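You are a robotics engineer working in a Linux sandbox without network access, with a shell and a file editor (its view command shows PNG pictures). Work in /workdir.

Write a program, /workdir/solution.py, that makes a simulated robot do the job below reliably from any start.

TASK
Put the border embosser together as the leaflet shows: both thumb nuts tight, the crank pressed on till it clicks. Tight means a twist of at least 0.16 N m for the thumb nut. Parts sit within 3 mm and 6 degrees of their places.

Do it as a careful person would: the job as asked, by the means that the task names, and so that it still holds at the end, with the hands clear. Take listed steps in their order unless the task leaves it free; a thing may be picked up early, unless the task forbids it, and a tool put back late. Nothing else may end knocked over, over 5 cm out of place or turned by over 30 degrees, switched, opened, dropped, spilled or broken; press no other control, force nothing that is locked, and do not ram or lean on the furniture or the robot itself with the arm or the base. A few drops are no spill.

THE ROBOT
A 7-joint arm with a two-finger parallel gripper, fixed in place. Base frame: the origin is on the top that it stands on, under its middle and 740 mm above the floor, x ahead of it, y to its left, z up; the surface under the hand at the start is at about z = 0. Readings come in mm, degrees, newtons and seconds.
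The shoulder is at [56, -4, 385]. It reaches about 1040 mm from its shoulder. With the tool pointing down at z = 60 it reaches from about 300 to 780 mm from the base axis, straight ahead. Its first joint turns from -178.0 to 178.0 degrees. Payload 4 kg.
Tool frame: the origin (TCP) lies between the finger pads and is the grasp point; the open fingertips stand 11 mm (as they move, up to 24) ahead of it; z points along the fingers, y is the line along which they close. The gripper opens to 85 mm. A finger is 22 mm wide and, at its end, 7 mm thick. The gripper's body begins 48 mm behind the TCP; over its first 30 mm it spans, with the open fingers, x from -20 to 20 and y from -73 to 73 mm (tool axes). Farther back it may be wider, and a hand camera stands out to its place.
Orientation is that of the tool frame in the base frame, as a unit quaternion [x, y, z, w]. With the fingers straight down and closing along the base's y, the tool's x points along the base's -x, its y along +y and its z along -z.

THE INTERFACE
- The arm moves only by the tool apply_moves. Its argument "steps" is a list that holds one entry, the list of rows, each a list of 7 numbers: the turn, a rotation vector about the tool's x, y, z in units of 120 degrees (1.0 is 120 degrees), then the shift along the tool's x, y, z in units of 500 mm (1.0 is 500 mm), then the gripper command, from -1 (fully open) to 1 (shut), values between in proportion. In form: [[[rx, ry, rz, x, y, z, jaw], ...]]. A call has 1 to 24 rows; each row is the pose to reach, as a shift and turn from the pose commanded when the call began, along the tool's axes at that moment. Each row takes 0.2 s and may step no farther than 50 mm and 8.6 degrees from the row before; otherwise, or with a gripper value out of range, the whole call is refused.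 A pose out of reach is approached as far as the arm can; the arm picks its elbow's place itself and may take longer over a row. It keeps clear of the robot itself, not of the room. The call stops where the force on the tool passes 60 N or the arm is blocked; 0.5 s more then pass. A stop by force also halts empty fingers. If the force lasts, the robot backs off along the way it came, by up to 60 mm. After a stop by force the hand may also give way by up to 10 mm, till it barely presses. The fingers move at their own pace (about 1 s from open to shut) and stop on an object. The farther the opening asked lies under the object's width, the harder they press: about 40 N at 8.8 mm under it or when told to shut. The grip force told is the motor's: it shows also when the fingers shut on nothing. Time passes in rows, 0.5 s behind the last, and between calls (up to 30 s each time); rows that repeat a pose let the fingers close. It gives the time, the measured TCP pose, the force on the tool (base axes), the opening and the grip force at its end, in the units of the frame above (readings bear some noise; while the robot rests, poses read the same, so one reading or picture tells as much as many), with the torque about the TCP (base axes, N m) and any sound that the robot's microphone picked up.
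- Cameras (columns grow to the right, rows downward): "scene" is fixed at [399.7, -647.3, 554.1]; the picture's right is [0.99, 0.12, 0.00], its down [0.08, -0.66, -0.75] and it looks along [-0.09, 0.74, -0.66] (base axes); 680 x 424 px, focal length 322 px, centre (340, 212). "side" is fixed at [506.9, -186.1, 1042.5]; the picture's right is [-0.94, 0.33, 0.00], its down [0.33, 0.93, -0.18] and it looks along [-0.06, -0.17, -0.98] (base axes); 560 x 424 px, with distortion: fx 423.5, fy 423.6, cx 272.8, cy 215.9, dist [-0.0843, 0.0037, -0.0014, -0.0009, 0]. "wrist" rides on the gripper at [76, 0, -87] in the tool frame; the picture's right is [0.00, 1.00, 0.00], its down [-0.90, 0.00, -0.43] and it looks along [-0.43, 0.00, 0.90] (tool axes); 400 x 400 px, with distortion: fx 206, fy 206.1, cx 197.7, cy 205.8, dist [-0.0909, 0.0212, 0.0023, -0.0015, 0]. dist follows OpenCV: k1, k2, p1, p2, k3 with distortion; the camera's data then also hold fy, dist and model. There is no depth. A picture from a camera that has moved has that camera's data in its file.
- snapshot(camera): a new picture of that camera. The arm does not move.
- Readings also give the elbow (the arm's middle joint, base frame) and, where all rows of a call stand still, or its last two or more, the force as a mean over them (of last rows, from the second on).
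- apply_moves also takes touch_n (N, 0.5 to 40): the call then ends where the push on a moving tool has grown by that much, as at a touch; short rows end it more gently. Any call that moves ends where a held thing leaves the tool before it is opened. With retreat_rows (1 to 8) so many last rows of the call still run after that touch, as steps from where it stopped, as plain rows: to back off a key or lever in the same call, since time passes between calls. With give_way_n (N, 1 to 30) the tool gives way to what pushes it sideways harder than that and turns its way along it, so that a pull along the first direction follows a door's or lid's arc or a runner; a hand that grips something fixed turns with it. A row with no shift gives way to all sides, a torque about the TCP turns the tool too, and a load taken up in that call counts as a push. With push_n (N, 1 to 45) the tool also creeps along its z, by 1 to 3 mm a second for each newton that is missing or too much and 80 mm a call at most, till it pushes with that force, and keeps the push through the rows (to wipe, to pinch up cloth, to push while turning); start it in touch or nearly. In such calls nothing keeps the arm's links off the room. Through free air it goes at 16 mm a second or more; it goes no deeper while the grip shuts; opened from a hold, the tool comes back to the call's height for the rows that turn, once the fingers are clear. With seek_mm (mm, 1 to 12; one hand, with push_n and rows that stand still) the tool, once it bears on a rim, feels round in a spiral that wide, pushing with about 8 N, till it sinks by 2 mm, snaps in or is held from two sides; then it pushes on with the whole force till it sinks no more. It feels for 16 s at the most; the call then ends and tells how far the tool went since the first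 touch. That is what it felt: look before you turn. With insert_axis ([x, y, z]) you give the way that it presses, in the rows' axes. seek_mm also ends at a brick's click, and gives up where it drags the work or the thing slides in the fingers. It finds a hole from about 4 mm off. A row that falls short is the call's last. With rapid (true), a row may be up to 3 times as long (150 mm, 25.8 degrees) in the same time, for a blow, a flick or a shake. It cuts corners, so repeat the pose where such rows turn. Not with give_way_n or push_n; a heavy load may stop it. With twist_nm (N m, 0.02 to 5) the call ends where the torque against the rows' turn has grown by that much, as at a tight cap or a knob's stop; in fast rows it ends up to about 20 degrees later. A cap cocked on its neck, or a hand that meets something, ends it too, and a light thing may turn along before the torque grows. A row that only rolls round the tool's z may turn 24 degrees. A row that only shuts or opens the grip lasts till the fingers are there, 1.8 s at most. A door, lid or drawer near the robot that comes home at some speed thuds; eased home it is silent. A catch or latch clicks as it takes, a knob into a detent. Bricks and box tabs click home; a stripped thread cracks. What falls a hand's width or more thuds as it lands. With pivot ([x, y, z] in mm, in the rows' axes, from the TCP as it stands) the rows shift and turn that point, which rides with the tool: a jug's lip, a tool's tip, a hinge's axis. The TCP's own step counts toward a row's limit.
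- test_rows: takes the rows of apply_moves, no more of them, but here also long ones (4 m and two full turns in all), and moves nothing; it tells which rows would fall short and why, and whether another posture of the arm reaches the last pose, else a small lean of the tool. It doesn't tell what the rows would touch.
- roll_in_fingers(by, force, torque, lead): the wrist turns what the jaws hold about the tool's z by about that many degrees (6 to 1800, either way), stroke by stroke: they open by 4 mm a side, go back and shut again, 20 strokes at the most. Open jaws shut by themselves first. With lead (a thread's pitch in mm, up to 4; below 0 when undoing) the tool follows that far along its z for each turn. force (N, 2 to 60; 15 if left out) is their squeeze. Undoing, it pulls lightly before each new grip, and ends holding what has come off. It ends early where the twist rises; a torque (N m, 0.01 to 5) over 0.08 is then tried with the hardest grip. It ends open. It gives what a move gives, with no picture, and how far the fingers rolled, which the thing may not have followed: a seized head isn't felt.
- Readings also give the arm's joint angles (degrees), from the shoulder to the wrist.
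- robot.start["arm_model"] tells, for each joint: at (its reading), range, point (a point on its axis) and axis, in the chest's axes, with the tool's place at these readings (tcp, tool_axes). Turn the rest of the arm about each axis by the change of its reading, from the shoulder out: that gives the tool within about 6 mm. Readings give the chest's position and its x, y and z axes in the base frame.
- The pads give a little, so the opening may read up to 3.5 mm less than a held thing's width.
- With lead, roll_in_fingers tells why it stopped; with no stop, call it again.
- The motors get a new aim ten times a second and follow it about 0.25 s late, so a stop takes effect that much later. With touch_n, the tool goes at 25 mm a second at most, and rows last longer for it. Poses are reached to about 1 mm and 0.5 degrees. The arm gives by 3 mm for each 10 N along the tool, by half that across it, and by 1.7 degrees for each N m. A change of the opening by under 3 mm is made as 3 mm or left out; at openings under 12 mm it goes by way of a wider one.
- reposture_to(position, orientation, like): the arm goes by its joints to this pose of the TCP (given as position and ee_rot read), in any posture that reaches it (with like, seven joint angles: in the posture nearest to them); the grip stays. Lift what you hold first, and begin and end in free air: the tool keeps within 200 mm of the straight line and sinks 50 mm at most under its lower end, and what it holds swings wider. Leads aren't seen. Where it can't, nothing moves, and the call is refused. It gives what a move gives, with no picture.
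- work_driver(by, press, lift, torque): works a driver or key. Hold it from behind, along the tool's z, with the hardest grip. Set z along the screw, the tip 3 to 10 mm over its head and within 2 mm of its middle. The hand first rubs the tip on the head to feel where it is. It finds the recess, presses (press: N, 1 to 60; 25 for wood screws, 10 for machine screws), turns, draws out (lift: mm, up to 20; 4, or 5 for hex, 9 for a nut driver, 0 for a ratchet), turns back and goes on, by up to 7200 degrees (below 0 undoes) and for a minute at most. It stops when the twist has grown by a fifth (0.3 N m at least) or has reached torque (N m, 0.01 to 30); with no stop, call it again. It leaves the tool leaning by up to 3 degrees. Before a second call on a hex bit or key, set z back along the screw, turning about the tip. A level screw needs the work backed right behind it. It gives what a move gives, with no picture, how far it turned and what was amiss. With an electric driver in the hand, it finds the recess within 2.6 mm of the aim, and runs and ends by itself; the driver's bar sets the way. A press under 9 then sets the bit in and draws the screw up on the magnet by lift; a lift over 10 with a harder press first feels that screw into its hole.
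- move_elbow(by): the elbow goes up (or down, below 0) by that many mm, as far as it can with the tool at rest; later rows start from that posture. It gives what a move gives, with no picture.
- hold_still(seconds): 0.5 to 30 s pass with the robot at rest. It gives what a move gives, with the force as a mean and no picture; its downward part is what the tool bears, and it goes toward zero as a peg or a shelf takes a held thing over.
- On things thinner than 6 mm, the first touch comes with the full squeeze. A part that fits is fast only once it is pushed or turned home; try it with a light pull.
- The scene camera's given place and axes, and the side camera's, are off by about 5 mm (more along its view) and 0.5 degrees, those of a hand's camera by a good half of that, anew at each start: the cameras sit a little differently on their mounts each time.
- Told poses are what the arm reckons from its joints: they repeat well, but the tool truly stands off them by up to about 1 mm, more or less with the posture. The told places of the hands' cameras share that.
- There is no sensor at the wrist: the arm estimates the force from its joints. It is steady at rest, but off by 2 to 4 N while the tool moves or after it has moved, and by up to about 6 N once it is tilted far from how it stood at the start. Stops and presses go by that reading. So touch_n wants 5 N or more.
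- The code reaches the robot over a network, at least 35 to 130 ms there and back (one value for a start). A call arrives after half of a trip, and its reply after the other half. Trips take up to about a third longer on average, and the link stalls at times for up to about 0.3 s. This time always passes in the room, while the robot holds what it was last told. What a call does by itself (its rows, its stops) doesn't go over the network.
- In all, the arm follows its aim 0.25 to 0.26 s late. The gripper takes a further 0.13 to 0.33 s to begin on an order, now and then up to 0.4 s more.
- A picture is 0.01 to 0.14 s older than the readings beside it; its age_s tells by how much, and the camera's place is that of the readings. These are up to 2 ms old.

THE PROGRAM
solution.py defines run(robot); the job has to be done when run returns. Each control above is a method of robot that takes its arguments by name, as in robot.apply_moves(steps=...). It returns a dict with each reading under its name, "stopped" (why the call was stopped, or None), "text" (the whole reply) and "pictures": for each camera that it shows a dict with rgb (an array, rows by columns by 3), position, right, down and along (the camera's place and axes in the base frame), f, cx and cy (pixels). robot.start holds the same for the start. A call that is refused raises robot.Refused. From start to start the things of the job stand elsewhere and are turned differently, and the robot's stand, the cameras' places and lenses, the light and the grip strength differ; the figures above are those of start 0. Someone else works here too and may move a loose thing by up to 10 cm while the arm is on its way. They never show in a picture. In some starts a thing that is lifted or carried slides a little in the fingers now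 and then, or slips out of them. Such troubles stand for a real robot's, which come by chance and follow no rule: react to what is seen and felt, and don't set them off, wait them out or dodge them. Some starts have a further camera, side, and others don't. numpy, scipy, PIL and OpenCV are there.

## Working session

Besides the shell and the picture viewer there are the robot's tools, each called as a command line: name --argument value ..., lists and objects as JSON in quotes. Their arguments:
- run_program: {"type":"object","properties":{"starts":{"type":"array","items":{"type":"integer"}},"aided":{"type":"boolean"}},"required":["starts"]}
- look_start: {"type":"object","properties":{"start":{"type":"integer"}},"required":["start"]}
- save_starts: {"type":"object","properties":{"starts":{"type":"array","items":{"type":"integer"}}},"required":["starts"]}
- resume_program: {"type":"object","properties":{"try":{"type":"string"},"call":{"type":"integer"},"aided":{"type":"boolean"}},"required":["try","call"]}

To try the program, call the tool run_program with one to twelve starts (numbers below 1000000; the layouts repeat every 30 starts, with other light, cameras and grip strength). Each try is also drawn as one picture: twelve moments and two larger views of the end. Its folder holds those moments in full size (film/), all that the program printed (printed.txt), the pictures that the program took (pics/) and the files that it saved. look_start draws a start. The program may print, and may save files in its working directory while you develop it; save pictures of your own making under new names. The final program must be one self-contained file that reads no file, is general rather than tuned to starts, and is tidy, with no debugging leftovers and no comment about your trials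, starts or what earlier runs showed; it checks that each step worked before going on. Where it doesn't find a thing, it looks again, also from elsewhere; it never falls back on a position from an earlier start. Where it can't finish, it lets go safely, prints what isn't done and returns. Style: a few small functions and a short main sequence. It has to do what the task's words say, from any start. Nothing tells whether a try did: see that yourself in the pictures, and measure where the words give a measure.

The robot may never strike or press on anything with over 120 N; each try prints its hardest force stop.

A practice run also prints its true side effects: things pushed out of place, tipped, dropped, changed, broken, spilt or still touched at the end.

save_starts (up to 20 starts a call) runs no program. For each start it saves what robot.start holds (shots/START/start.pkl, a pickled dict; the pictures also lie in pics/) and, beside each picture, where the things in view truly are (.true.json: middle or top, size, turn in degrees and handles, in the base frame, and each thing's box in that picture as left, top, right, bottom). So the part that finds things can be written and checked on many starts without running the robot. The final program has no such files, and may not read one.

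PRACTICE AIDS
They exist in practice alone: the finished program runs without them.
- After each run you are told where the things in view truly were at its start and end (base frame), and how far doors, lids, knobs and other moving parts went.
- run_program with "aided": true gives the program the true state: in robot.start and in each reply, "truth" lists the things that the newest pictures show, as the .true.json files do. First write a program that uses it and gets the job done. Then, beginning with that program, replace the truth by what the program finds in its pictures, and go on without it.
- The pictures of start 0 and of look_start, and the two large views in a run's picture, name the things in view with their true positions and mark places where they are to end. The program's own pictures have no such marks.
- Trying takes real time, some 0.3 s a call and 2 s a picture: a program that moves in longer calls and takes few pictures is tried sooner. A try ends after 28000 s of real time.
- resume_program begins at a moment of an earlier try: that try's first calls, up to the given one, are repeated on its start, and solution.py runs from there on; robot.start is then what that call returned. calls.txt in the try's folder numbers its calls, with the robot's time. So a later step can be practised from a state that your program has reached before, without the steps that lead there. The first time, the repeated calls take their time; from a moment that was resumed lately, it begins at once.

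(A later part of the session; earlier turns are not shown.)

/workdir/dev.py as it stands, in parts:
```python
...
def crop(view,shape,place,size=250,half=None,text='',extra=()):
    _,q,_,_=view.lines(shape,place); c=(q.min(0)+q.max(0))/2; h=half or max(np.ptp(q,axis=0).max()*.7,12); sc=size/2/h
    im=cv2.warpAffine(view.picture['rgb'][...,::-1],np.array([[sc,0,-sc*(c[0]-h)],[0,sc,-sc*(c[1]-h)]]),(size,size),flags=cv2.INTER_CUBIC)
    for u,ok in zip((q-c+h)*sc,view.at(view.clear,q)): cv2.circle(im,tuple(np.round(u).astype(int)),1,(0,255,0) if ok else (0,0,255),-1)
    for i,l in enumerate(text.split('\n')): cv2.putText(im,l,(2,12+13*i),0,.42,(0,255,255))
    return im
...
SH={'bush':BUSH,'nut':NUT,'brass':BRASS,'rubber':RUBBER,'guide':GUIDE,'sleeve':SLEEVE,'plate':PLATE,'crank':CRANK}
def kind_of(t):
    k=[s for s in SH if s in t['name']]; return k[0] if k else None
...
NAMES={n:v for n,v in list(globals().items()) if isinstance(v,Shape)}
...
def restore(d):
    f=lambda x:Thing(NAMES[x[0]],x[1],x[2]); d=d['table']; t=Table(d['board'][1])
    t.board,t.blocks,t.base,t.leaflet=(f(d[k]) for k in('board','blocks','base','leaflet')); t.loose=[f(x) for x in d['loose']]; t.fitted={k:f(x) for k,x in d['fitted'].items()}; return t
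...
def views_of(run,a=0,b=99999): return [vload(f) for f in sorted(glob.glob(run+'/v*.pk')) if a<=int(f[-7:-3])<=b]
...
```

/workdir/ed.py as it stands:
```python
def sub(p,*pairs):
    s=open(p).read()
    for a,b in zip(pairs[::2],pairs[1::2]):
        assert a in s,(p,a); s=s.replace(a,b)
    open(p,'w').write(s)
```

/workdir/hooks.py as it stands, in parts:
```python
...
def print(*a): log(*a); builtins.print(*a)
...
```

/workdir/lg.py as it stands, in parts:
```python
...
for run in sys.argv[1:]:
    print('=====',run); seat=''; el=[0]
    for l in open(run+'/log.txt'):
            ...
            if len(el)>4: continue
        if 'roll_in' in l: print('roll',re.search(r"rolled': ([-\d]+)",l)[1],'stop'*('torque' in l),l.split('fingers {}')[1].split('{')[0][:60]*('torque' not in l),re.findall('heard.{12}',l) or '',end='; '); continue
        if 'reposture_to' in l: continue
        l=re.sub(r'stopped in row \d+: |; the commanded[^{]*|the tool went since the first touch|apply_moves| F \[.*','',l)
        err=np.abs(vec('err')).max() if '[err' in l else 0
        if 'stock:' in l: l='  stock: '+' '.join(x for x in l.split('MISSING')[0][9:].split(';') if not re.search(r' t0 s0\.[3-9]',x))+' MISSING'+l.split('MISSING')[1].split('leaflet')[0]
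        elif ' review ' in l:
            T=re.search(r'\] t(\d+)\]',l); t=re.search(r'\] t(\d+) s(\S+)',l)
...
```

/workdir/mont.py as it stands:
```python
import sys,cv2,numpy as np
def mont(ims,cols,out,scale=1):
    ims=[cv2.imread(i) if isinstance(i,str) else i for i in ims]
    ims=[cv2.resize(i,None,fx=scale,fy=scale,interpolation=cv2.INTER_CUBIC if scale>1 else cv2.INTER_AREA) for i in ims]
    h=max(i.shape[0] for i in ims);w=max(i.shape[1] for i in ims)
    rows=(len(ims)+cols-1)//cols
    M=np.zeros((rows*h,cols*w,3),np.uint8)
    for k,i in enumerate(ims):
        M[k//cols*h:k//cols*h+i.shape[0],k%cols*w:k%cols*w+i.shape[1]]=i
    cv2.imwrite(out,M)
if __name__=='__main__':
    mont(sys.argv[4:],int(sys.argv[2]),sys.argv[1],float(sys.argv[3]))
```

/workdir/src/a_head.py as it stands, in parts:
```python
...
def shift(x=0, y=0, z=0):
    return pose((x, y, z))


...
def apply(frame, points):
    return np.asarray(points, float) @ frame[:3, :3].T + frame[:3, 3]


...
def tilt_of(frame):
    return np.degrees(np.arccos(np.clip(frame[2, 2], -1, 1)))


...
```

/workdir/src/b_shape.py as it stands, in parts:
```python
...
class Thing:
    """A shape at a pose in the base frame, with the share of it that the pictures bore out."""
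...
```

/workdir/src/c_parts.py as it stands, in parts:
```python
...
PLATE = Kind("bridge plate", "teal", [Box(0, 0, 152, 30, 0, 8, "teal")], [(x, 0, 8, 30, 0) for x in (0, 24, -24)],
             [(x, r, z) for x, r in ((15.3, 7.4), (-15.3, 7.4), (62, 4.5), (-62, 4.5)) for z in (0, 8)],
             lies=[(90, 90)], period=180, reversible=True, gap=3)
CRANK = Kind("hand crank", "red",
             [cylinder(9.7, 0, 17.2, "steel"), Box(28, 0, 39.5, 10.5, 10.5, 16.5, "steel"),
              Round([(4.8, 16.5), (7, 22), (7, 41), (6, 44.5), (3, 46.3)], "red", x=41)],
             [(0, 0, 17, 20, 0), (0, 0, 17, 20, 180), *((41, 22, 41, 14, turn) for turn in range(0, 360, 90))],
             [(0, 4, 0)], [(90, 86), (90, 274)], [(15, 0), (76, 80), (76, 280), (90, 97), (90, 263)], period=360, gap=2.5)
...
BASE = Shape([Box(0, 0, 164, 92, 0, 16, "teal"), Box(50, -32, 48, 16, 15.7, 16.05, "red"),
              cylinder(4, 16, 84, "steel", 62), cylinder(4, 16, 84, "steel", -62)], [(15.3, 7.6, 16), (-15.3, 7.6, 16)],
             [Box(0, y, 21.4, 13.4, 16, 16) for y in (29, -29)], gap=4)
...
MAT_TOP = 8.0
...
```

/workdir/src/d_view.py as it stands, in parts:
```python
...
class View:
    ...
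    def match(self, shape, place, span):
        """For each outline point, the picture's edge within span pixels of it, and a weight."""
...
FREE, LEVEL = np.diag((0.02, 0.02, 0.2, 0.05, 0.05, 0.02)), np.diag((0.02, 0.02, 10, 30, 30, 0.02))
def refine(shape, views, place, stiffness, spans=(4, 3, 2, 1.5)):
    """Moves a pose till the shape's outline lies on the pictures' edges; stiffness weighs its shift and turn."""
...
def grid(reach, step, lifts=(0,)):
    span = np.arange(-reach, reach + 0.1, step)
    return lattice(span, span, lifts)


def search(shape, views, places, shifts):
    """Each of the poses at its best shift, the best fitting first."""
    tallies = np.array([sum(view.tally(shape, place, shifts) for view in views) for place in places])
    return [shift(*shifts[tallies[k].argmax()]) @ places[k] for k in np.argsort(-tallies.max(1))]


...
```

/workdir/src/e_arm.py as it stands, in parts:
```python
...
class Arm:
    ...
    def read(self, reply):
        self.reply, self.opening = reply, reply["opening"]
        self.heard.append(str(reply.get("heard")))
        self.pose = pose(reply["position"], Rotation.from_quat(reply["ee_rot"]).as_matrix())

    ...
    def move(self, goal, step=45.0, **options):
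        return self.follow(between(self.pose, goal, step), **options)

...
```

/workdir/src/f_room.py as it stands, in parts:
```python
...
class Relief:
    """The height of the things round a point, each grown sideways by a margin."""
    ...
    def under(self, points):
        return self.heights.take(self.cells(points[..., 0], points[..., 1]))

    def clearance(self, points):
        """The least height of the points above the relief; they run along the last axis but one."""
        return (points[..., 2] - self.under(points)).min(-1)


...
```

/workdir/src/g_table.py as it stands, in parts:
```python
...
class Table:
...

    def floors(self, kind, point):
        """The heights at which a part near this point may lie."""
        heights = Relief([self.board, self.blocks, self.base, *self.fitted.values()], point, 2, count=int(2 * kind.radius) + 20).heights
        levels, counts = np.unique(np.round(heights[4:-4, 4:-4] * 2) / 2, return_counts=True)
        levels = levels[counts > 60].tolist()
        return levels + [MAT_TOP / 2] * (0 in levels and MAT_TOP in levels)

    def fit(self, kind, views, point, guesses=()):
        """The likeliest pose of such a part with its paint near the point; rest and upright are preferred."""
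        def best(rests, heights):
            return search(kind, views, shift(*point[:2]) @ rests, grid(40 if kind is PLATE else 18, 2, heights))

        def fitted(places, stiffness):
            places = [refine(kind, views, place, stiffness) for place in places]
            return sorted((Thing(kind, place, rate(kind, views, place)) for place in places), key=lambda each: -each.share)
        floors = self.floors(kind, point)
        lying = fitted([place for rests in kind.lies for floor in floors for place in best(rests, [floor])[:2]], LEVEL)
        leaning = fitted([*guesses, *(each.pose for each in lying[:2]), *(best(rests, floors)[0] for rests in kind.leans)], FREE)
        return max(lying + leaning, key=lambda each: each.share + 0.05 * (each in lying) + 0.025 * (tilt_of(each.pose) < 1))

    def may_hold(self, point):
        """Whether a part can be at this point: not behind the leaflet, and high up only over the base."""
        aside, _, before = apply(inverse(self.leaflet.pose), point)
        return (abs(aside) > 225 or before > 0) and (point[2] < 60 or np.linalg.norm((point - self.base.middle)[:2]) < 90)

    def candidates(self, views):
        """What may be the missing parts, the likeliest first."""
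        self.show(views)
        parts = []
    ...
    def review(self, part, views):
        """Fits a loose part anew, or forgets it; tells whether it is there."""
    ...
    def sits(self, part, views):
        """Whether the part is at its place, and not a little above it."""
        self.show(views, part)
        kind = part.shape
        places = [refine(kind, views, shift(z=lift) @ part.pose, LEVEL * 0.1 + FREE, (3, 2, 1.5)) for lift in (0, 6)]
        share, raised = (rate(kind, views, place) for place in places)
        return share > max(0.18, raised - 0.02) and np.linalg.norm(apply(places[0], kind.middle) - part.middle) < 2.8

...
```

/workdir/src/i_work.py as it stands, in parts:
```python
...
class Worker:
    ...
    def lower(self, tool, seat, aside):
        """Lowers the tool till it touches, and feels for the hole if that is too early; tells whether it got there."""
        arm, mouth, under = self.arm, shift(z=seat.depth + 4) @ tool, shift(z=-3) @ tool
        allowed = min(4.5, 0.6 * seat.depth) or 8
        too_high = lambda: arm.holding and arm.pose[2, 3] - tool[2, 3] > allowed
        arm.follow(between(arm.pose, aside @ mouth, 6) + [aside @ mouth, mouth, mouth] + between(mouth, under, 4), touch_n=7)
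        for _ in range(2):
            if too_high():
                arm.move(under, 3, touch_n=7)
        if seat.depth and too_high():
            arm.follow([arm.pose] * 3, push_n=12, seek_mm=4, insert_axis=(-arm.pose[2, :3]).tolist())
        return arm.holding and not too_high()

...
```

View /workdir/runs/028_start92/film.png

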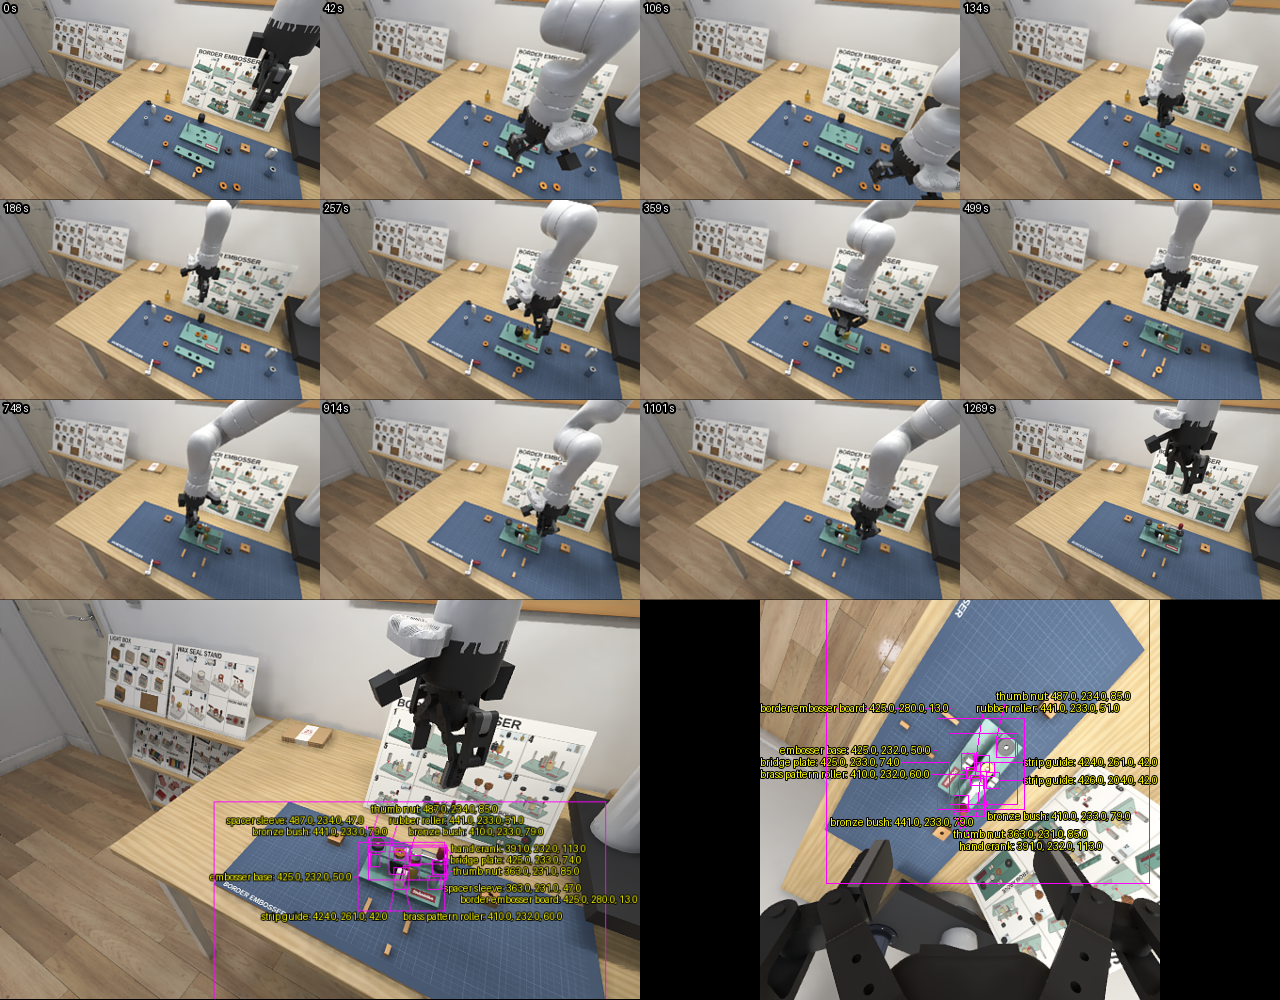

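```bash
cd /workdir && python3 - <<'E'
from ed import sub
sub('lg.py',"""if 'roll_in' in l: print('roll',re.search(r"rolled': ([-\\d]+)",l)[1],'stop'*('torque' in l),l.split('fingers {}')[1].split('{')[0][:60]*('torque' not in l),re.findall('heard.{12}',l) or '',end='; '); continue""",
"""if 'roll_in' in l:
            rolls.append(re.search(r"rolled': ([-\\d]+)",l)[1]+'s'*('torque' in l)+l.split('fingers {}')[1].split('{')[0][:60].strip()*('torque' not in l)+''.join(re.findall('heard.{12}',l))); continue
        if rolls:
            r=' '.join(rolls); rolls=[]
            if not re.fullmatch(r'720 720 720 (9\\d|1[0-4]\\d)s \\d\\d?s \\d\\d?s',r): print('  ROLL',r)
        if re.match(r'  #6 BASE True',l) or "{'heard': 'snap'}" in l and "'push_n': 35" in l: continue""",
"seat=''; el=[0]","seat=''; el=[0]; rolls=[]",
"if not re.search(r' t0 s0\\.[3-9]',x))","if not re.search(r' t0 s(0\\.[3-9]|1)|CRANK.* t9. s0.[4-9]',x))")
E
python3 lg.py runs/028_start10[1-9] runs/028_start11? | cut -c1-170
```

```text
===== runs/028_start101
  stock: GUIDE [-396.2 138.1 3.6] t89 s0.45 BRASS [-243.7 34.7 14.8] t90 s0.41 MISSING [] 
S3  plan stage [233.5 -119.2 16.2] t90 cost 8.4 w30 tip [-2. 0. 29.5] lean 6/6 gaps 7/7
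  plan stage [-170. 30. 0.5] t0 cost 5.8 w30 tip [-6. 0. 33.5] lean 41/49 gaps 7/7
S5  plan stage [140. -80. 0.] t0 cost 8.7 w12 tip [0. 0. 9.5] lean 48/42 gaps 7/7
S9  #451 FAILED in pick: the fingers did not close on the bush; pos [503.9 460.9 41.4] op 12.9
  #461 sits False [-0.2 -0.8 -0. ] s-0.24 raised -0.24 [err [0.9 -0. 53.8] t0] base 0.49
S10  #501 review BUSH [-73.7 -197. 11. ] t90 s-0.23 [err [15.4 63. 3. ] t0] REJECTED
  stock: MISSING [] 
S13  plan stage [162.2 -121.1 11.3] t90 cost 19.9 w14 tip [41. -1. 35.5] lean 16/16 gaps 7/7
  plan stage [9. -140.5 0. ] t0 cost 14.6 w14 tip [41. 2. 27.5] lean 34/56 gaps 7/7
  #748 held change [-0.2 -0.1 -0.8] -0.1 [err [0.3 -0.2 1.7] t0]
 #780 t1476 cpu128 end
===== runs/028_start102
  #70 review BRASS [-116.4 153.5 11.8] t76 s0.30 [err [-1. -0. -2.2] t73]
  stock: NUT [91.2 -182.1 8.5] t1 s0.51 BRASS [-116.4 153.5 11.8] t76 s0.30 MISSING ['brass roller'] 
S1  #120 {} the held thing left the tool{}
  #120 FAILED in travel: the arm was stopped on its way; pos [168.6 323.2 101. ] op 11.0
  #130 sits False [0.7 0.1 -0.1] s-0.33 raised -0.33 [err [-30.4 0.2 -0.7] t0] base 0.62
  stock: NUT [92. -182.2 8.5] t1 s0.51 BRASS [-116.2 153. 11.8] t76 s0.30 MISSING ['brass roller'] 
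S3  stock: NUT [90.5 -182.1 8.5] t1 s0.51 BRASS [-116.4 153.9 11.8] t76 s0.30 MISSING ['brass roller'] 
  #282 review BRASS [-116.4 153.8 11.8] t76 s0.30 [err [-1. 0.1 -2.2] t73]
  plan stage [185. -200.3 16.3] t90 cost 8.0 w30 tip [4. 0. 27.5] lean 6/20 gaps 7/7
  stock: NUT [91.6 -182.2 8.5] t1 s0.51 BRASS [200. -160.7 15.1] t90 s0.30 MISSING ['brass roller'] 
  plan stage [170. 30. 0.5] t0 cost 5.9 w30 tip [6. 0. 33.5] lean 41/49 gaps 7/7
  #357 {} the held thing left the tool{}
  #357 FAILED in travel: the arm was stopped on its way; pos [230.6 416.7 70.8] op 20.9
  #367 sits False [0.2 -0.9 0.1] s-0.31 raised -0.32 [err [257.5 -173.6 36.4] t90] base 0.60
  stock: NUT [91.6 -182.3 8.5] t1 s0.51 BRASS [273.5 -174.4 14.8] t90 s0.43 MISSING [] 
  plan stage [170. 30. 0.5] t0 cost 5.7 w30 tip [6. 0. 33.5] lean 41/49 gaps 7/7
S6  #560 {'push_n': 12} it sank and bears again, or is held from two sides{'': [0.2, -1.0, -54.8]}
S13  plan stage [35. -185.5 0. ] t0 cost 14.7 w14 tip [41. 6. 19.5] lean 62/28 gaps 4.5/7
 #882 t1565 cpu188 end
===== runs/028_start103
  stock: BUSH [-37.8 -215.2 3. ] t90 s0.40 MISSING [] 
S5  plan seat cost 7.5 w20 tip [0. 6. 43.5] lean 14/14 gaps 2.5/7
  #238 {'touch_n': 8} {'out of reach, approached as far as the arm can': "row 6 (row 6: the arm would meet the robot's body; short by 4.0 mm and 0.0 degrees)"}
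  #239 {'touch_n': 8} {'out of reach, approached as far as the arm can': "row 1 (row 1: the arm would meet the robot's body; short by 4.0 mm and 0.0 degrees)"}
  #239 FAILED in pick: the fingers met something above the strip guide; pos [170.8 190. 78.5] op 24.9
  #249 sits False [0.4 1.7 -0.4] s-0.21 raised -0.27 [err [0.3 58.2 -0. ] t0] base 0.54
  plan stage [250. -110. -0.] t0 cost 1.4 w12 tip [3. 0. 25.5] lean 14/14 gaps 7/7
S10  plan stage [183.9 -112.6 12.5] t90 cost 8.3 w22 tip [-2. 0. 11.5] lean 20/20 gaps 7/7
  plan stage [300. -150. -0.] t0 cost 7.4 w22 tip [-2. 0. 10.5] lean 41/49 gaps 7/7
S12  #593 {'push_n': 12} it sank and bears again, or is held from two sides{'': [-1.0, -0.7, -4.7]}
S13  plan stage [9. -185.5 0. ] t0 cost 15.6 w14 tip [41. 2. 26.5] lean 40/49 gaps 7/7
  #646 held change [-0.5 0.4 -0.2] 0.1 [err [1.6 -0.3 -1. ] t2]
 #704 t1382 cpu124 end
===== runs/028_start104
  stock: MISSING [] 
S3  #178 {} the held thing left the tool{}
  #178 FAILED in travel: the arm was stopped on its way; pos [331.3 -182.5 84.9] op 21.2
  #188 sits False [-1.3 0.3 -0.2] s-0.27 raised -0.29 [err [167.5 -63.4 36.4] t90] base 0.60
  stock: BRASS [-151.8 63. 14.8] t90 s0.39 MISSING [] 
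  plan stage [-165.2 -115.1 16.2] t90 cost 11.3 w30 tip [-2. 0. 45.5] lean 16/6 gaps 7/7
  plan stage [170. 30. 0.5] t0 cost 5.9 w30 tip [-6. 0. 33.5] lean 41/49 gaps 7/7
S5  #362 held change [0.5 0.2 0.5] 0.2 [err [0.1 -0.5 2.6] t1]
S6  #398 {'push_n': 12} it sank and bears again, or is held from two sides{'': [-0.4, 0.4, -54.7]}
S13  plan stage [9. -185.5 0. ] t0 cost 15.3 w14 tip [41. 1. 29.5] lean 27/63 gaps 4.5/7
  #688 held change [-0.2 0.3 -1.2] -0.1 [err [0.1 -0.7 1.6] t1]
 #720 t1382 cpu126 end
===== runs/028_start105
  stock: RUBBER [61.9 141.9 9.5] t80 s0.42 MISSING [] 
S0  #110 review BUSH [-174.3 -168.1 11.1] t19 s0.44 [err [-1.2 -1.2 3.1] t0]
S2  plan stage [176.1 -191. 16.2] t90 cost 8.4 w30 tip [4. 0. 29.5] lean 3/13 gaps 7/7
  plan stage [-170. 30. 0.5] t0 cost 5.6 w30 tip [-6. 0. 33.5] lean 41/49 gaps 7/7
  #211 held change [-2.8 -0.1 1.7] -0.7 [err [-0.1 0.8 -2.8] t179]
  #222 review RUBBER [-169.6 31.1 34. ] t0 s0.42 [err [-0.4 -0.3 -1. ] t180]
S5  plan stage [190. -160. -0.] t0 cost 1.2 w12 tip [3. 0. 25.5] lean 14/14 gaps 7/7
S11  #552 {'push_n': 12} it sank and bears again, or is held from two sides{'': [-1.3, -1.2, -5.3]}
S13  plan stage [9. -140.5 0. ] t0 cost 17.1 w14 tip [41. 1. 29.5] lean 27/63 gaps 4.5/7
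 #715 t1351 cpu134 end
===== runs/028_start107
  stock: NUT [-284.6 -206.5 4.6] t37 s0.51 NUT [156.1 -34.6 8.9] t1 s0.50 BUSH [108.6 -17.4 9.8] t3 s0.49 BUSH [67.2 -209.8 2.4] t60 s0.44 MISSING [] 
S10  plan stage [120. -120. 0.] t0 cost 3.3 w22 tip [-2. 0. 8.5] lean 25/35 gaps 7/7
S12  plan stage [120. -120. 0.] t0 cost 8.3 w28 tip [-4. 0. 11.5] lean 23/49 gaps 7/7
  #541 {'push_n': 12} it sank and bears again, or is held from two sides{'': [-1.8, -0.4, -5.2]}
S13  plan stage [115.9 -90.3 11.3] t90 cost 17.1 w14 tip [41. -2. 32.5] lean 7/7 gaps 7/7
  plan stage [9. -140.5 0. ] t0 cost 14.3 w14 tip [41. 2. 27.5] lean 34/56 gaps 7/7
 #672 t1337 cpu105 end
===== runs/028_start109
  stock: NUT [278.4 -206.7 2.3] t43 s0.39 MISSING [] 
S8  #338 {} the held thing left the tool{}
  #338 FAILED in travel: the arm was stopped on its way; pos [499.3 -111.2 60.1] op 21.1
  #348 sits False [0.2 -0.2 -0.6] s-0.13 raised -0.18 [err [-71.6 71.4 52.5] t0] base 0.50
  stock: NUT [277.9 -207.3 2.3] t43 s0.39 MISSING [] 
  #413 {'push_n': 12} it sank and bears again, or is held from two sides{'': [0.1, 0.7, -8.2]}
S12  plan stage [-90. -160. 0.] t0 cost 4.8 w28 tip [-6. 0. 8.5] lean 10/35 gaps 7/7
S13  plan stage [-247.9 -170.6 11.2] t90 cost 17.7 w14 tip [41. -1. 33.5] lean 10/9 gaps 7/7
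  plan stage [-0.5 -176. 0. ] t0 cost 14.7 w14 tip [41. 4. 23.5] lean 48/42 gaps 7/7
  #658 {} the held thing left the tool{}
  #658 FAILED in travel: the arm was stopped on its way; pos [420.5 -259.9 69.8] op 4.4
  #668 sits False [2. -0.3 -0. ] s-0.18 raised -0.17 [err [65. 291.7 97.1] t90] base 0.48
  stock: MISSING [] 
  plan stage [-0.5 -176. 0. ] t0 cost 14.6 w14 tip [41. 4. 23.5] lean 48/42 gaps 7/7
 #785 t1464 cpu150 end
===== runs/028_start111
  stock: RUBBER [110. 43.9 17.4] t93 s0.49 MISSING [] 
S2  plan stage [-170. 30. 0.5] t0 cost 12.1 w30 tip [2. 0. 27.5] lean 32/56 gaps 4.5/7
S5  plan stage [240. -160. 0.] t0 cost 1.3 w12 tip [3. 0. 25.5] lean 14/14 gaps 7/7
S13  plan stage [97.3 -130.2 11.3] t90 cost 17.1 w14 tip [41. -2. 32.5] lean 7/7 gaps 7/7
  plan stage [9. -140.5 0. ] t0 cost 14.3 w14 tip [41. 2. 27.5] lean 34/56 gaps 7/7
  #625 held change [-0.3 0. -1. ] -0.1 [err [-0.5 0.2 1.7] t0]
 #681 t1327 cpu117 end
===== runs/028_start117
  stock: BUSH [138.7 -13.9 11.4] t4 s0.53 RUBBER [143.1 90.6 37.2] t2 s0.49 MISSING [] 
S5  plan stage [140. -70. 0.] t0 cost 0.6 w12 tip [-2. 0. 17.5] lean 7/7 gaps 7/7
  #266 {} the held thing left the tool{}
  #266 FAILED in travel: the arm was stopped on its way; pos [613.3 68.6 98.4] op 10.7
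  #276 sits False [2.2 1.1 -0.6] s-0.10 raised -0.21 [err [-0.4 -58.7 0. ] t0] base 0.57
  stock: MISSING [] 
S8  #421 review CRANK [-133.2 -120.2 8.5] t90 s0.47 [err [-1.8 -0.2 -0.5] t90]
S11  #536 {'push_n': 12} it sank and bears again, or is held from two sides{'': [-2.2, -0.3, -5.3]}
S13  plan stage [-114. -142.1 11.3] t90 cost 18.5 w14 tip [41. -2. 33.5] lean 7/7 gaps 7/7
  plan stage [9. -185.5 0. ] t0 cost 15.4 w14 tip [41. 4. 23.5] lean 48/42 gaps 7/7
 #720 t1413 cpu123 end
```

```bash
cd /workdir && for r in runs/028_*; do sed -n '/fill_seat 13/,$p' $r/log.txt | grep -E "sits|picked" | sed -E 's/ +/ /g; s/base.*//; s/picked off.*op/op/' | tr '\n' ' ' | cut -c1-330; echo; done; sed -n '/fill_seat 12/,/#670/p' runs/028_start100/log.txt | cut -c1-160
```

```text
 #780 op 14.8 34.5  #804 op 20.0 29.1  #823 sits False [-0.5 0.1 -0. ] s-0.06 raised -0.09 [err [ 8.9 -8.8 5. ] t34]   #838 op 20.0 28.6  #855 sits False [-0.3 1.1 -0.1] s0.35 raised 0.39 [err [-0.3 -0.9 0. ] t0]   #880 sits True [-0.4 1.1 0.1] s0.34 raised 0.36 [err [-0.2 -0.8 0. ] t0]   #897 sits True [0.2 0.8 0.4] s0.35 raise

 #693 op 14.7 27.9  #718 op 14.7 28.3  #742 op 19.9 27.7  #759 sits True [-0. -0.3 0.6] s0.39 raised 0.34 [err [0.3 0.2 0. ] t0]   #776 sits True [-0.1 -0.3 0.3] s0.41 raised 0.33 [err [0.4 0.4 0. ] t0]  

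 #820 op 14.8 32.3  #844 op 20.1 32.2  #861 sits True [-0.4 -0.1 -0. ] s0.32 raised 0.24 [err [-0.4 0.8 0. ] t0]   #878 sits True [0.3 0.6 0.8] s0.33 raised 0.29 [err [-0.3 -0.2 0. ] t0]  

 #640 op 14.7 22.8  #666 op 20.1 24.5  #683 sits True [ 0.3 -0.3 0.1] s0.37 raised 0.32 [err [0.6 1.1 0. ] t0]   #700 sits True [-0.1 -0.4 0.4] s0.43 raised 0.36 [err [0.4 0.2 0. ] t0]  

 #658 op 14.8 30.4  #682 op 20.0 28.1  #699 sits True [0.4 0.3 0.3] s0.30 raised 0.21 [err [-0.9 -0.6 0.1] t0]   #716 sits True [-0.1 0.1 -0.2] s0.31 raised 0.22 [err [-0.8 -0.5 0.1] t0]  

 #649 op 14.8 25.5  #677 op 20.0 26.7  #694 sits True [-1.2 0.5 -0.2] s0.35 raised 0.27 [err [ 0.2 -0.3 0. ] t0]   #711 sits True [-0.3 0.4 0.4] s0.37 raised 0.32 [err [ 0.1 -0.3 0. ] t0]  

 #586 op 14.8 31.1  #610 op 15.1 35.4  #634 op 20.2 29.1  #651 sits True [-0.3 0.1 0.1] s0.40 raised 0.33 [err [ 0.2 -0.3 0. ] t0]   #668 sits True [-0.1 0.4 0.1] s0.44 raised 0.35 [err [ 0.3 -0.1 0. ] t0]  

 #630 op 14.8 27.3  #655 op 14.8 31.7  #668 sits False [ 2. -0.3 -0. ] s-0.18 raised -0.17 [err [ 65. 291.7 97.1] t90]   #723 op 14.8 32.1  #747 op 20.0 28.6  #764 sits True [-0.3 -0.3 0.3] s0.35 raised 0.24 [err [ 0.7 -0.2 0.1] t0]   #781 sits True [-0.3 -0.4 0.1] s0.37 raised 0.29 [err [ 0. -0.1 0.1] t0]  

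 #595 op 14.8 26.7  #619 op 14.8 30.3  #643 op 19.9 26.3  #660 sits True [0.3 0.6 0.1] s0.37 raised 0.32 [err [-0.7 -1. 0. ] t0]   #677 sits True [0.1 0.2 0.5] s0.39 raised 0.35 [err [ 0.2 -0.7 0. ] t0]  

 #633 op 14.7 23.6  #658 op 14.7 27.5  #682 op 19.9 24.5  #699 sits True [-0.3 -0. 0.4] s0.33 raised 0.22 [err [-0. -0.6 0.1] t0]   #716 sits True [-0.5 0. -0.2] s0.34 raised 0.20 [err [ 0.3 -0.5 0.1] t0]  

 #564 op 14.8 31.9  #588 op 20.0 27.6  #605 sits True [-0.5 -0.4 0.1] s0.34 raised 0.28 [err [-0.2 0.8 0. ] t0]   #622 sits True [ 0.3 -0.4 0.3] s0.35 raised 0.29 [err [-0.3 0.2 0. ] t0]  

 #875 op 14.8 40.3  #899 op 14.8 38.0  #923 op 20.0 37.7  #940 sits True [-0. 0.1 0.2] s0.30 raised 0.24 [err [-0.2 0.8 0. ] t0]   #957 sits True [-0. 0.2 0.6] s0.31 raised 0.26 [err [-0.4 -0.1 0. ] t0]  

#637 t1108 cpu112 == fill_seat 12
  #645 review NUT [-318.2  -15.9    7. ] t0 s0.48 [err [-0.2 -0.1  0. ] t0] 
  plan seat cost 0.7 w28 tip [0.  0.  3.5] lean 7/7 gaps 7/7
  #652 FAILED in pick: the fingers did not close on the thumb nut; pos [740.5 239.   35. ] op 19.1
  #662 sits False [ 1.   1.5 -0.1] s-0.37 raised -0.38  [err [-124.     1.8    8.7] t0] base 0.51
  #670 review NUT [-313.5  -26.    14. ] t90 s-0.36 [err [ 76.8 -12.7   7. ] t0] REJECTED
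```

```bash
cd /workdir && cat d29.py; python3 d29.py runs/028_start100 636 672 nut | tail -8
```

```text
from dev import *
V=views_of(sys.argv[1],int(sys.argv[2]),int(sys.argv[3]))[:12]
for v in V: print(v.n,[(t['centre'],t['tilt']) for t in v.d['truth'] if sys.argv[4] in t['name']])
sheet(V,4,380)
637 [([744.0, 240.0, 15.0], 0), ([487.0, 228.0, 85.0], 0)]
641 [([744.0, 240.0, 15.0], 0), ([487.0, 228.0, 85.0], 0)]
645 [([744.0, 240.0, 15.0], 0), ([487.0, 228.0, 85.0], 0)]
649 [([744.0, 240.0, 15.0], 0), ([487.0, 228.0, 85.0], 0)]
658 [([662.0, 263.0, 15.0], 0), ([487.0, 228.0, 85.0], 0)]
662 [([662.0, 263.0, 15.0], 0), ([487.0, 228.0, 85.0], 0)]
666 [([662.0, 263.0, 15.0], 0), ([487.0, 228.0, 85.0], 0)]
670 [([662.0, 263.0, 15.0], 0), ([487.0, 228.0, 85.0], 0)]
```

```bash
cd /workdir && cat b1.py
```

```text
# benchmark of near fits
from dev import *
import re
def cases():
    for run in sorted(glob.glob('runs/0*/log.txt')):
        run=os.path.dirname(run)
        if not re.search(sys.argv[1],run): continue
        files=sorted(glob.glob(run+'/v*.pk')); idx={int(f[-7:-3]):k for k,f in enumerate(files)}; seen=set()
        for l in open(run+'/log.txt'):
            m=re.match(r'\s+#(\d+) review (\w+) \[([^\]]*)\] t(\d+) s(\S+)',l)
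            if not m or int(m[1]) not in idx: continue
            k=idx[int(m[1])]; d=load(files[k]); W=restore(d['state']); K=NAMES[m[2]]; c=apply(W.base.pose,np.array(m[3].split(),float))
            T=[t for t in d['truth'] if kind_of(t) and SH[kind_of(t)] is K]; P=[p for p in W.loose if p.shape is K]
            if not T or not P: continue
            t=min(T,key=lambda t:np.linalg.norm(t['centre']-c)); key=(m[2],tuple(t['centre']))
            if np.linalg.norm(t['centre']-c)>15 or key in seen: continue
            seen.add(key)
            if os.environ.get('ODD') and t['tilt']==0 and int(m[4])==0: continue
            yield run,int(m[1]),[vload(f) for f in files[k-1:k+1]],W,min(P,key=lambda p:np.linalg.norm(p.middle-c)),t,m
last=None
for run,n,V,W,p,t,m in cases():
    t0=time.time(); W.review(p,V); e=p.middle-t['centre']; dt=min(abs(tilt_of(p.pose)-x) for x in (t['tilt'],180-t['tilt'])[:len(p.shape.flips)])
    if run!=last: print('\n'+run[5:],end=': '); last=run
    bad=np.linalg.norm(e[:2])>2 or abs(e[2])>2.7 or dt>4
    if bad or t['tilt']: print(f"{'!!'*int(bad)}{n}{m[2][:3]} T{t['tilt']} t{m[4]}>{tilt_of(p.pose):.0f} s{m[5]}>{p.share:.2f} e{np.linalg.norm(e):.1f} {time.time()-t0:.1f}s |",end=' ')
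    else: print('.',end='')
```

```bash
cd /workdir && export OMP_NUM_THREADS=1; ODD=1 python3 b1.py '028_' > v/o1.txt 2>&1 & 
cd /workdir; export OMP_NUM_THREADS=1; ODD=1 python3 b1.py '026_' > v/o2.txt 2>&1; wait; cat v/o1.txt v/o2.txt | tr '|' '\n' | grep -c T; cat v/o1.txt v/o2.txt | tr '|' '\n' | grep '!!'; cat v/o1.txt | tr '|' '\n' | grep -v -E "CRA T9[01] t90>90" | tr '\n' '|' | sed -E 's/ [0-9.]+s \|/|/g' | cut -c1-3000
```

```text
139
 !!773CRA T76 t90>90 s0.46>0.46 e2.5 1.3s 
 !!850CRA T85 t90>90 s0.50>0.50 e0.9 0.8s 
 !!688NUT T37 t0>0 s0.41>0.41 e4.0 0.9s 
 ..!!749NUT T37 t32>32 s0.48>0.48 e1.0 0.9s 
026_start80: !!126BUS T9 t0>0 s0.43>0.43 e1.7 0.9s 
026_start83: !!72BUS T65 t60>60 s0.40>0.40 e0.4 1.0s 
|028_start100: 454BUS T90 t90>90 s0.41>0.41 e0.6| 510BUS T180 t180>180 s0.48>0.48 e0.7| 534BUS T90 t90>90 s0.42>0.42 e0.4| !!773CRA T76 t90>90 s0.46>0.46 e2.5| 831CRA T34 t31>31 s0.36>0.36 e0.6| |028_start101: 70BRA T90 t90>90 s0.41>0.41 e0.7| 199BRA T90 t90>90 s0.42>0.42 e0.2| .289GUI T90 t90>90 s0.40>0.40 e0.2| |028_start102: 70BRA T73 t76>76 s0.30>0.30 e2.5| 347BRA T90 t90>90 s0.41>0.41 e0.6| 415BRA T90 t90>90 s0.43>0.43 e0.9| |028_start103: 444BUS T90 t90>90 s0.40>0.40 e0.5| 468BUS T90 t90>90 s0.44>0.44 e0.4| 631CRA T90 t89>89 s0.54>0.54 e1.1| |028_start104: 71BUS T2 t0>0 s0.50>0.50 e0.9| 236BRA T90 t90>90 s0.44>0.44 e0.3| 260BRA T90 t90>90 s0.43>0.43 e0.3| |028_start105: 70RUB T80 t80>80 s0.42>0.42 e1.0| 198RUB T90 t90>90 s0.51>0.51 e0.5| 222RUB T180 t0>0 s0.42>0.42 e1.1| |028_start107: 391BUS T59 t60>60 s0.52>0.52 e0.6| 500NUT T37 t37>37 s0.53>0.53 e0.2| |028_start109: 547NUT T39 t39>39 s0.53>0.53 e0.6| 623CRA T90 t93>93 s0.54>0.54 e1.2| |028_start111: 142RUB T83 t85>85 s0.51>0.51 e0.8| | |028_start92: 557CRA T90 t88>88 s0.44>0.44 e0.7| |028_start98: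 70BUS T180 t180>180 s0.31>0.31 e0.6| 723BUS T59 t60>60 s0.38>0.38 e1.1| |
```

```bash
cd /workdir && python3 - <<'E'
from ed import sub
sub('src/g_table.py',
'''        levels = levels[counts > 60].tolist()
        return levels + [MAT_TOP / 2] * (0 in levels and MAT_TOP in levels)
''','''        return levels[counts > 60].tolist()
''',
'''        leaning = fitted([*guesses, *(each.pose for each in lying[:2]), *(best(rests, floors)[0] for rests in kind.leans)], FREE)
''','''        heights = floors + [MAT_TOP / 2] * (0 in floors and MAT_TOP in floors)
        seeds = [best(rests, heights)[0] for rests in kind.leans + kind.lies[1:] * (heights != floors)]
        leaning = fitted([*guesses, *(each.pose for each in lying[:2]), *seeds], FREE)
''',
'return share > max(0.18, raised - 0.02)','return share > max(0.18, raised - 0.05)')
sub('src/i_work.py','''        for _ in range(2):
            if too_high():
                arm.move(under, 3, touch_n=7)''','''        for touch in (10, 14):
            if too_high():
                arm.move(under, 3, touch_n=touch)''')
E
export OMP_NUM_THREADS=1; ODD=1 python3 b1.py '028_' > v/o3.txt 2>&1 & 
cd /workdir; export OMP_NUM_THREADS=1; ODD=1 python3 b1.py '026_' > v/o4.txt 2>&1; wait; cat v/o3.txt v/o4.txt | tr '|' '\n' | grep '!!'; cat v/o3.txt v/o4.txt | tr '|' '\n' | python3 -c "
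import sys,re
for l in sys.stdin:
    m=re.search(r't(\d+)>(\d+) s([\d.]+)>([\d.]+)',l)
    if m and (m[1]!=m[2] or abs(float(m[3])-float(m[4]))>.015): print(l.strip())" | head -40
```

```text
 !!773CRA T76 t90>84 s0.46>0.50 e1.0 1.2s 
 !!850CRA T85 t90>90 s0.50>0.50 e0.9 0.9s 
 !!688NUT T37 t0>0 s0.41>0.41 e4.0 0.8s 
 ..!!749NUT T37 t32>32 s0.48>0.48 e1.0 0.9s 
026_start80: !!126BUS T9 t0>0 s0.43>0.43 e1.7 0.9s 
026_start83: !!72BUS T65 t60>60 s0.40>0.40 e0.4 1.0s 
!!773CRA T76 t90>84 s0.46>0.50 e1.0 1.2s
```

```bash
cd /workdir && grep -E "#688 review" runs/026_start77/log.txt; cat > d35.py <<'E'
from dev import *
run,c,K=sys.argv[1],int(sys.argv[2]),NAMES[sys.argv[3]]
V=views_of(run,c-5,c)[-2:]; W=restore(V[-1].d['state'])
T=[t for t in V[-1].d['truth'] if kind_of(t) and SH[kind_of(t)] is K]
look=apply(V[-1].tool,(-20,0,110))
p=min([p for p in W.loose if p.shape is K],key=lambda p:np.linalg.norm(p.middle-look)); t=min(T,key=lambda t:np.linalg.norm(t['centre']-p.middle))
_rate=rate; L=[]
def rate(s,v,pl):
    r=_rate(s,v,pl); L.append((r,pl)); return r
W.review(p,V); rel=Relief([W.board,W.blocks,W.base],p.middle,0)
ims=[]
for r,pl in sorted(L,key=lambda x:-x[0])[:6]:
    pts=apply(pl,K.points); d=pts[:,2]-rel.under(pts)
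    print('%.2f t%.0f'%(r,tilt_of(pl)),apply(pl,K.middle)-t['centre'],'T',t['tilt'],'clear %.1f frac %.2f'%(d.min(),(d<-2.5).mean()))
    ims.append(np.vstack([crop(v,K,pl,220,text='%.2f t%.0f'%(r,tilt_of(pl))) for v in V]))
cv2.imwrite('v/a.png',np.hstack(ims))
E
export OMP_NUM_THREADS=1; python3 d35.py runs/028_start100 773 CRANK; python3 d35.py runs/026_start77 688 NUT
```

```text
  #688 review NUT [-284.1 -208.2   -1. ] t0 s0.41 [err [-0.6 -0.  -4. ] t37] Traceback (most recent call last):
  File "/workdir/d35.py", line 16, in <module>
    cv2.imwrite('v/a.png',np.hstack(ims))
                          ~~~~~~~~~^^^^^
    return _nx.concatenate(arrs, 1, dtype=dtype, casting=casting)
           ~~~~~~~~~~~~~~~^^^^^^^^^^^^^^^^^^^^^^^^^^^^^^^^^^^^^^^
ValueError: need at least one array to concatenate
Traceback (most recent call last):
  File "/workdir/d35.py", line 16, in <module>
    cv2.imwrite('v/a.png',np.hstack(ims))
                          ~~~~~~~~~^^^^^
ValueError: need at least one array to concatenate
```

View /workdir/v/a.png

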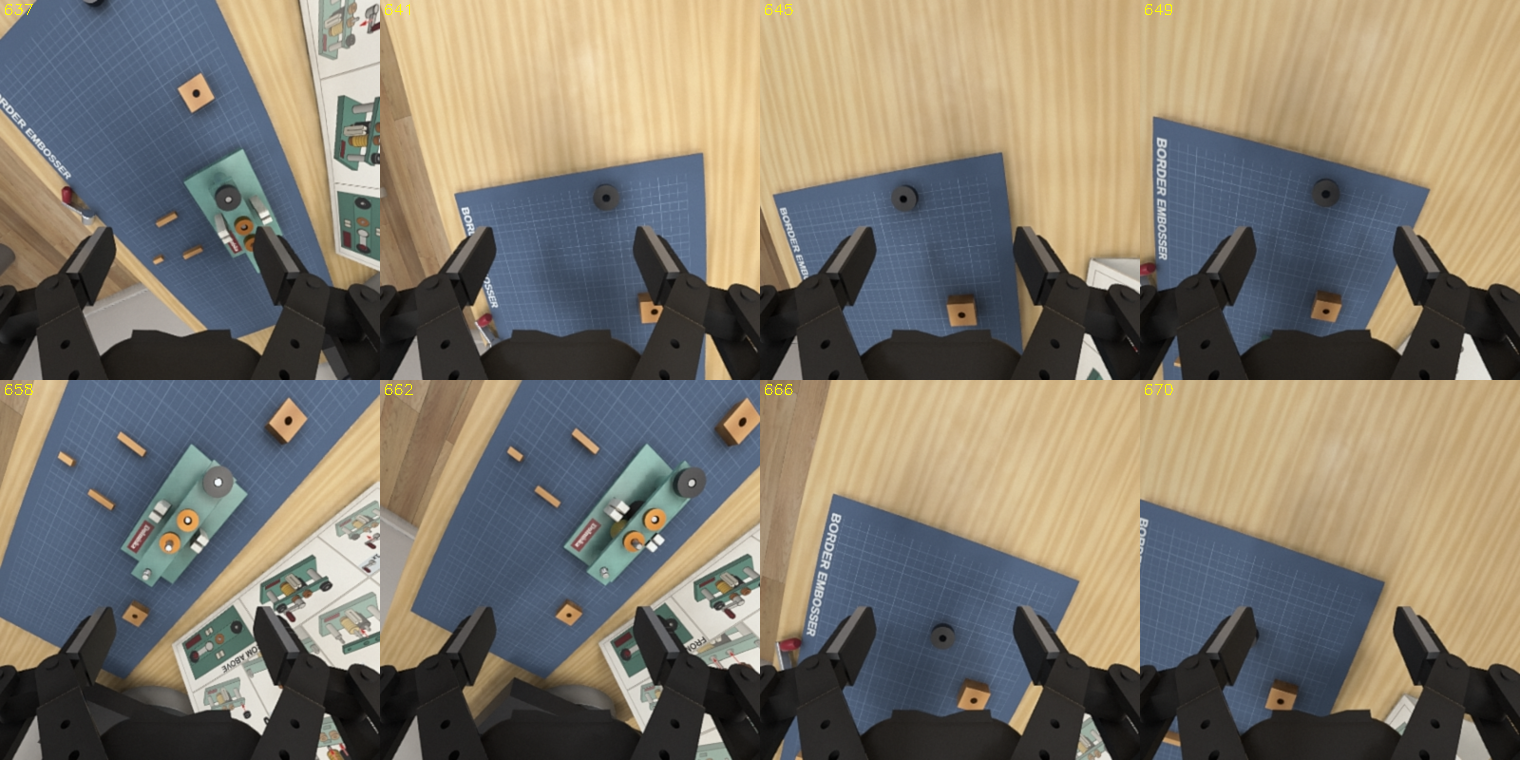

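```bash
cd /workdir && sed -i 's/^W.review(p,V)/import dev; dev.rate=rate\nW.review(p,V)/' d35.py; export OMP_NUM_THREADS=1; python3 d35.py runs/028_start100 773 CRANK; python3 d35.py runs/026_start77 688 NUT;  python3 d35.py runs/026_start80 126 BUSH; python3 d35.py runs/028_start92 557 CRANK;
```

```text
0.50 t84 [ 0.43 -0.94 -0.13] T 76 clear -1.3 frac 0.00
0.50 t84 [ 0.35 -0.9  -0.38] T 76 clear -1.5 frac 0.00
0.50 t84 [ 0.41 -0.93 -0.18] T 76 clear -1.4 frac 0.00
0.50 t84 [ 0.29 -0.89 -0.44] T 76 clear -1.7 frac 0.00
0.49 t82 [ 0.44 -0.99 -0.1 ] T 76 clear -0.7 frac 0.00
0.48 t79 [ 0.69 -1.14  0.4 ] T 76 clear 0.1 frac 0.00
0.45 t38 [-0.51 -0.92 -0.93] T 37 clear -2.8 frac 0.00
0.45 t38 [-0.46 -0.91 -0.96] T 37 clear -2.8 frac 0.00
0.43 t3 [-0.38 -0.29 -5.33] T 37 clear -9.2 frac 0.11
0.42 t3 [-0.27 -0.18 -5.47] T 37 clear -9.5 frac 0.11
0.41 t0 [-0.56 -0.   -4.  ] T 37 clear -8.1 frac 0.11
0.32 t164 [ 0.07 -0.38 -2.15] T 37 clear -9.8 frac 0.09
0.46 t8 [ 0.15 -0.27  0.76] T 9 clear -8.6 frac 0.01
0.46 t8 [ 0.23 -0.3   0.68] T 9 clear -8.7 frac 0.01
0.45 t9 [ 0.07 -0.16  1.02] T 9 clear -7.5 frac 0.01
0.43 t0 [ 0.21 -1.52 -0.65] T 9 clear -3.0 frac 0.01
0.32 t66 [-1.13 -2.75  4.  ] T 9 clear -3.5 frac 0.01
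0.32 t149 [ 2.05 -0.04  7.91] T 9 clear -5.0 frac 0.01
0.44 t88 [-0.69  0.13  0.23] T 90 clear -0.0 frac 0.00
0.44 t88 [-0.72  0.15  0.23] T 90 clear -0.0 frac 0.00
0.44 t88 [-0.71  0.13  0.24] T 90 clear -0.1 frac 0.00
0.44 t88 [-0.75  0.16  0.12] T 90 clear -0.2 frac 0.00
0.44 t88 [-0.71  0.4   0.19] T 90 clear 0.3 frac 0.00
0.33 t98 [-0.65  3.36 -0.7 ] T 90 clear -5.0 frac 0.02
```

```bash
cd /workdir && python3 - <<'E'
s=open('src/g_table.py').read()
a=s.index('    def floors('); b=s.index('    def may_hold')
s=s[:a]+'''    def fit(self, kind, views, point, guesses=()):
        """The likeliest pose of such a part with its paint near the point; rest and upright are preferred."""
        def best(rests, heights):
            return search(kind, views, shift(*point[:2]) @ rests, grid(40 if kind is PLATE else 18, 2, heights))

        def fitted(places, stiffness):
            places = [refine(kind, views, place, stiffness) for place in places]
            return sorted((Thing(kind, place, rate(kind, views, place)) for place in places), key=lambda each: -each.share)

        def worth(part):
            points = apply(part.pose, kind.points)
            buried = np.mean(points[:, 2] < ground.under(points) - 2.5)
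            return part.share - buried + 0.05 * (part in lying) + 0.025 * (tilt_of(part.pose) < 1)
        ground = Relief([self.board, self.blocks, self.base, *self.fitted.values()], point, 1, count=int(2 * kind.radius) + 20)
        floors = ground.levels()
        lying = fitted([place for rests in kind.lies for floor in floors for place in best(rests, [floor])[:2]], LEVEL)
        heights = floors + [MAT_TOP / 2] * (0 in floors and MAT_TOP in floors)
        seeds = [best(rests, heights)[0] for rests in kind.leans + kind.lies[1:] * (heights != floors)]
        return max(lying + fitted([*guesses, *(each.pose for each in lying[:2]), *seeds], FREE), key=worth)

'''+s[b:]
open('src/g_table.py','w').write(s)
from ed import sub
sub('src/f_room.py','''    def clearance(self''','''    def levels(self):
        """The heights of the flats on which a thing could lie."""
        levels, counts = np.unique(np.round(self.heights[4:-4, 4:-4] * 2) / 2, return_counts=True)
        return levels[counts > 50].tolist()

    def clearance(self''')
E
export OMP_NUM_THREADS=1; python3 b1.py '028_' > v/o3.txt 2>&1 & 
cd /workdir; export OMP_NUM_THREADS=1; python3 b1.py '026_' > v/o4.txt 2>&1; wait; cat v/o3.txt v/o4.txt | tr '|' '\n' | grep -E '!!|Error'; cat v/o3.txt v/o4.txt | tr '|' '\n' | python3 -c "
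import sys,re
for l in sys.stdin:
    m=re.search(r't(\d+)>(\d+) s([\d.]+)>([\d.]+)',l)
    if m and (m[1]!=m[2] or abs(float(m[3])-float(m[4]))>.015): print(l.strip())" | head -40
```

```text
 ....!!773CRA T76 t90>84 s0.46>0.50 e1.0 1.2s 
 ....!!267GUI T0 t3>0 s0.36>0.22 e9.2 2.4s 
 !!850CRA T85 t90>90 s0.50>0.50 e0.9 1.3s 
 ........!!238BUS T0 t2>180 s0.53>0.33 e7.4 1.3s 
 ......!!749NUT T37 t32>32 s0.48>0.48 e1.0 1.0s 
026_start80: .....!!126BUS T9 t0>0 s0.43>0.43 e1.7 1.5s 
026_start83: !!72BUS T65 t60>60 s0.40>0.40 e0.4 1.1s 
....!!773CRA T76 t90>84 s0.46>0.50 e1.0 1.2s
....!!267GUI T0 t3>0 s0.36>0.22 e9.2 2.4s
.688NUT T37 t0>38 s0.41>0.45 e1.4 0.9s
........!!238BUS T0 t2>180 s0.53>0.33 e7.4 1.3s
```

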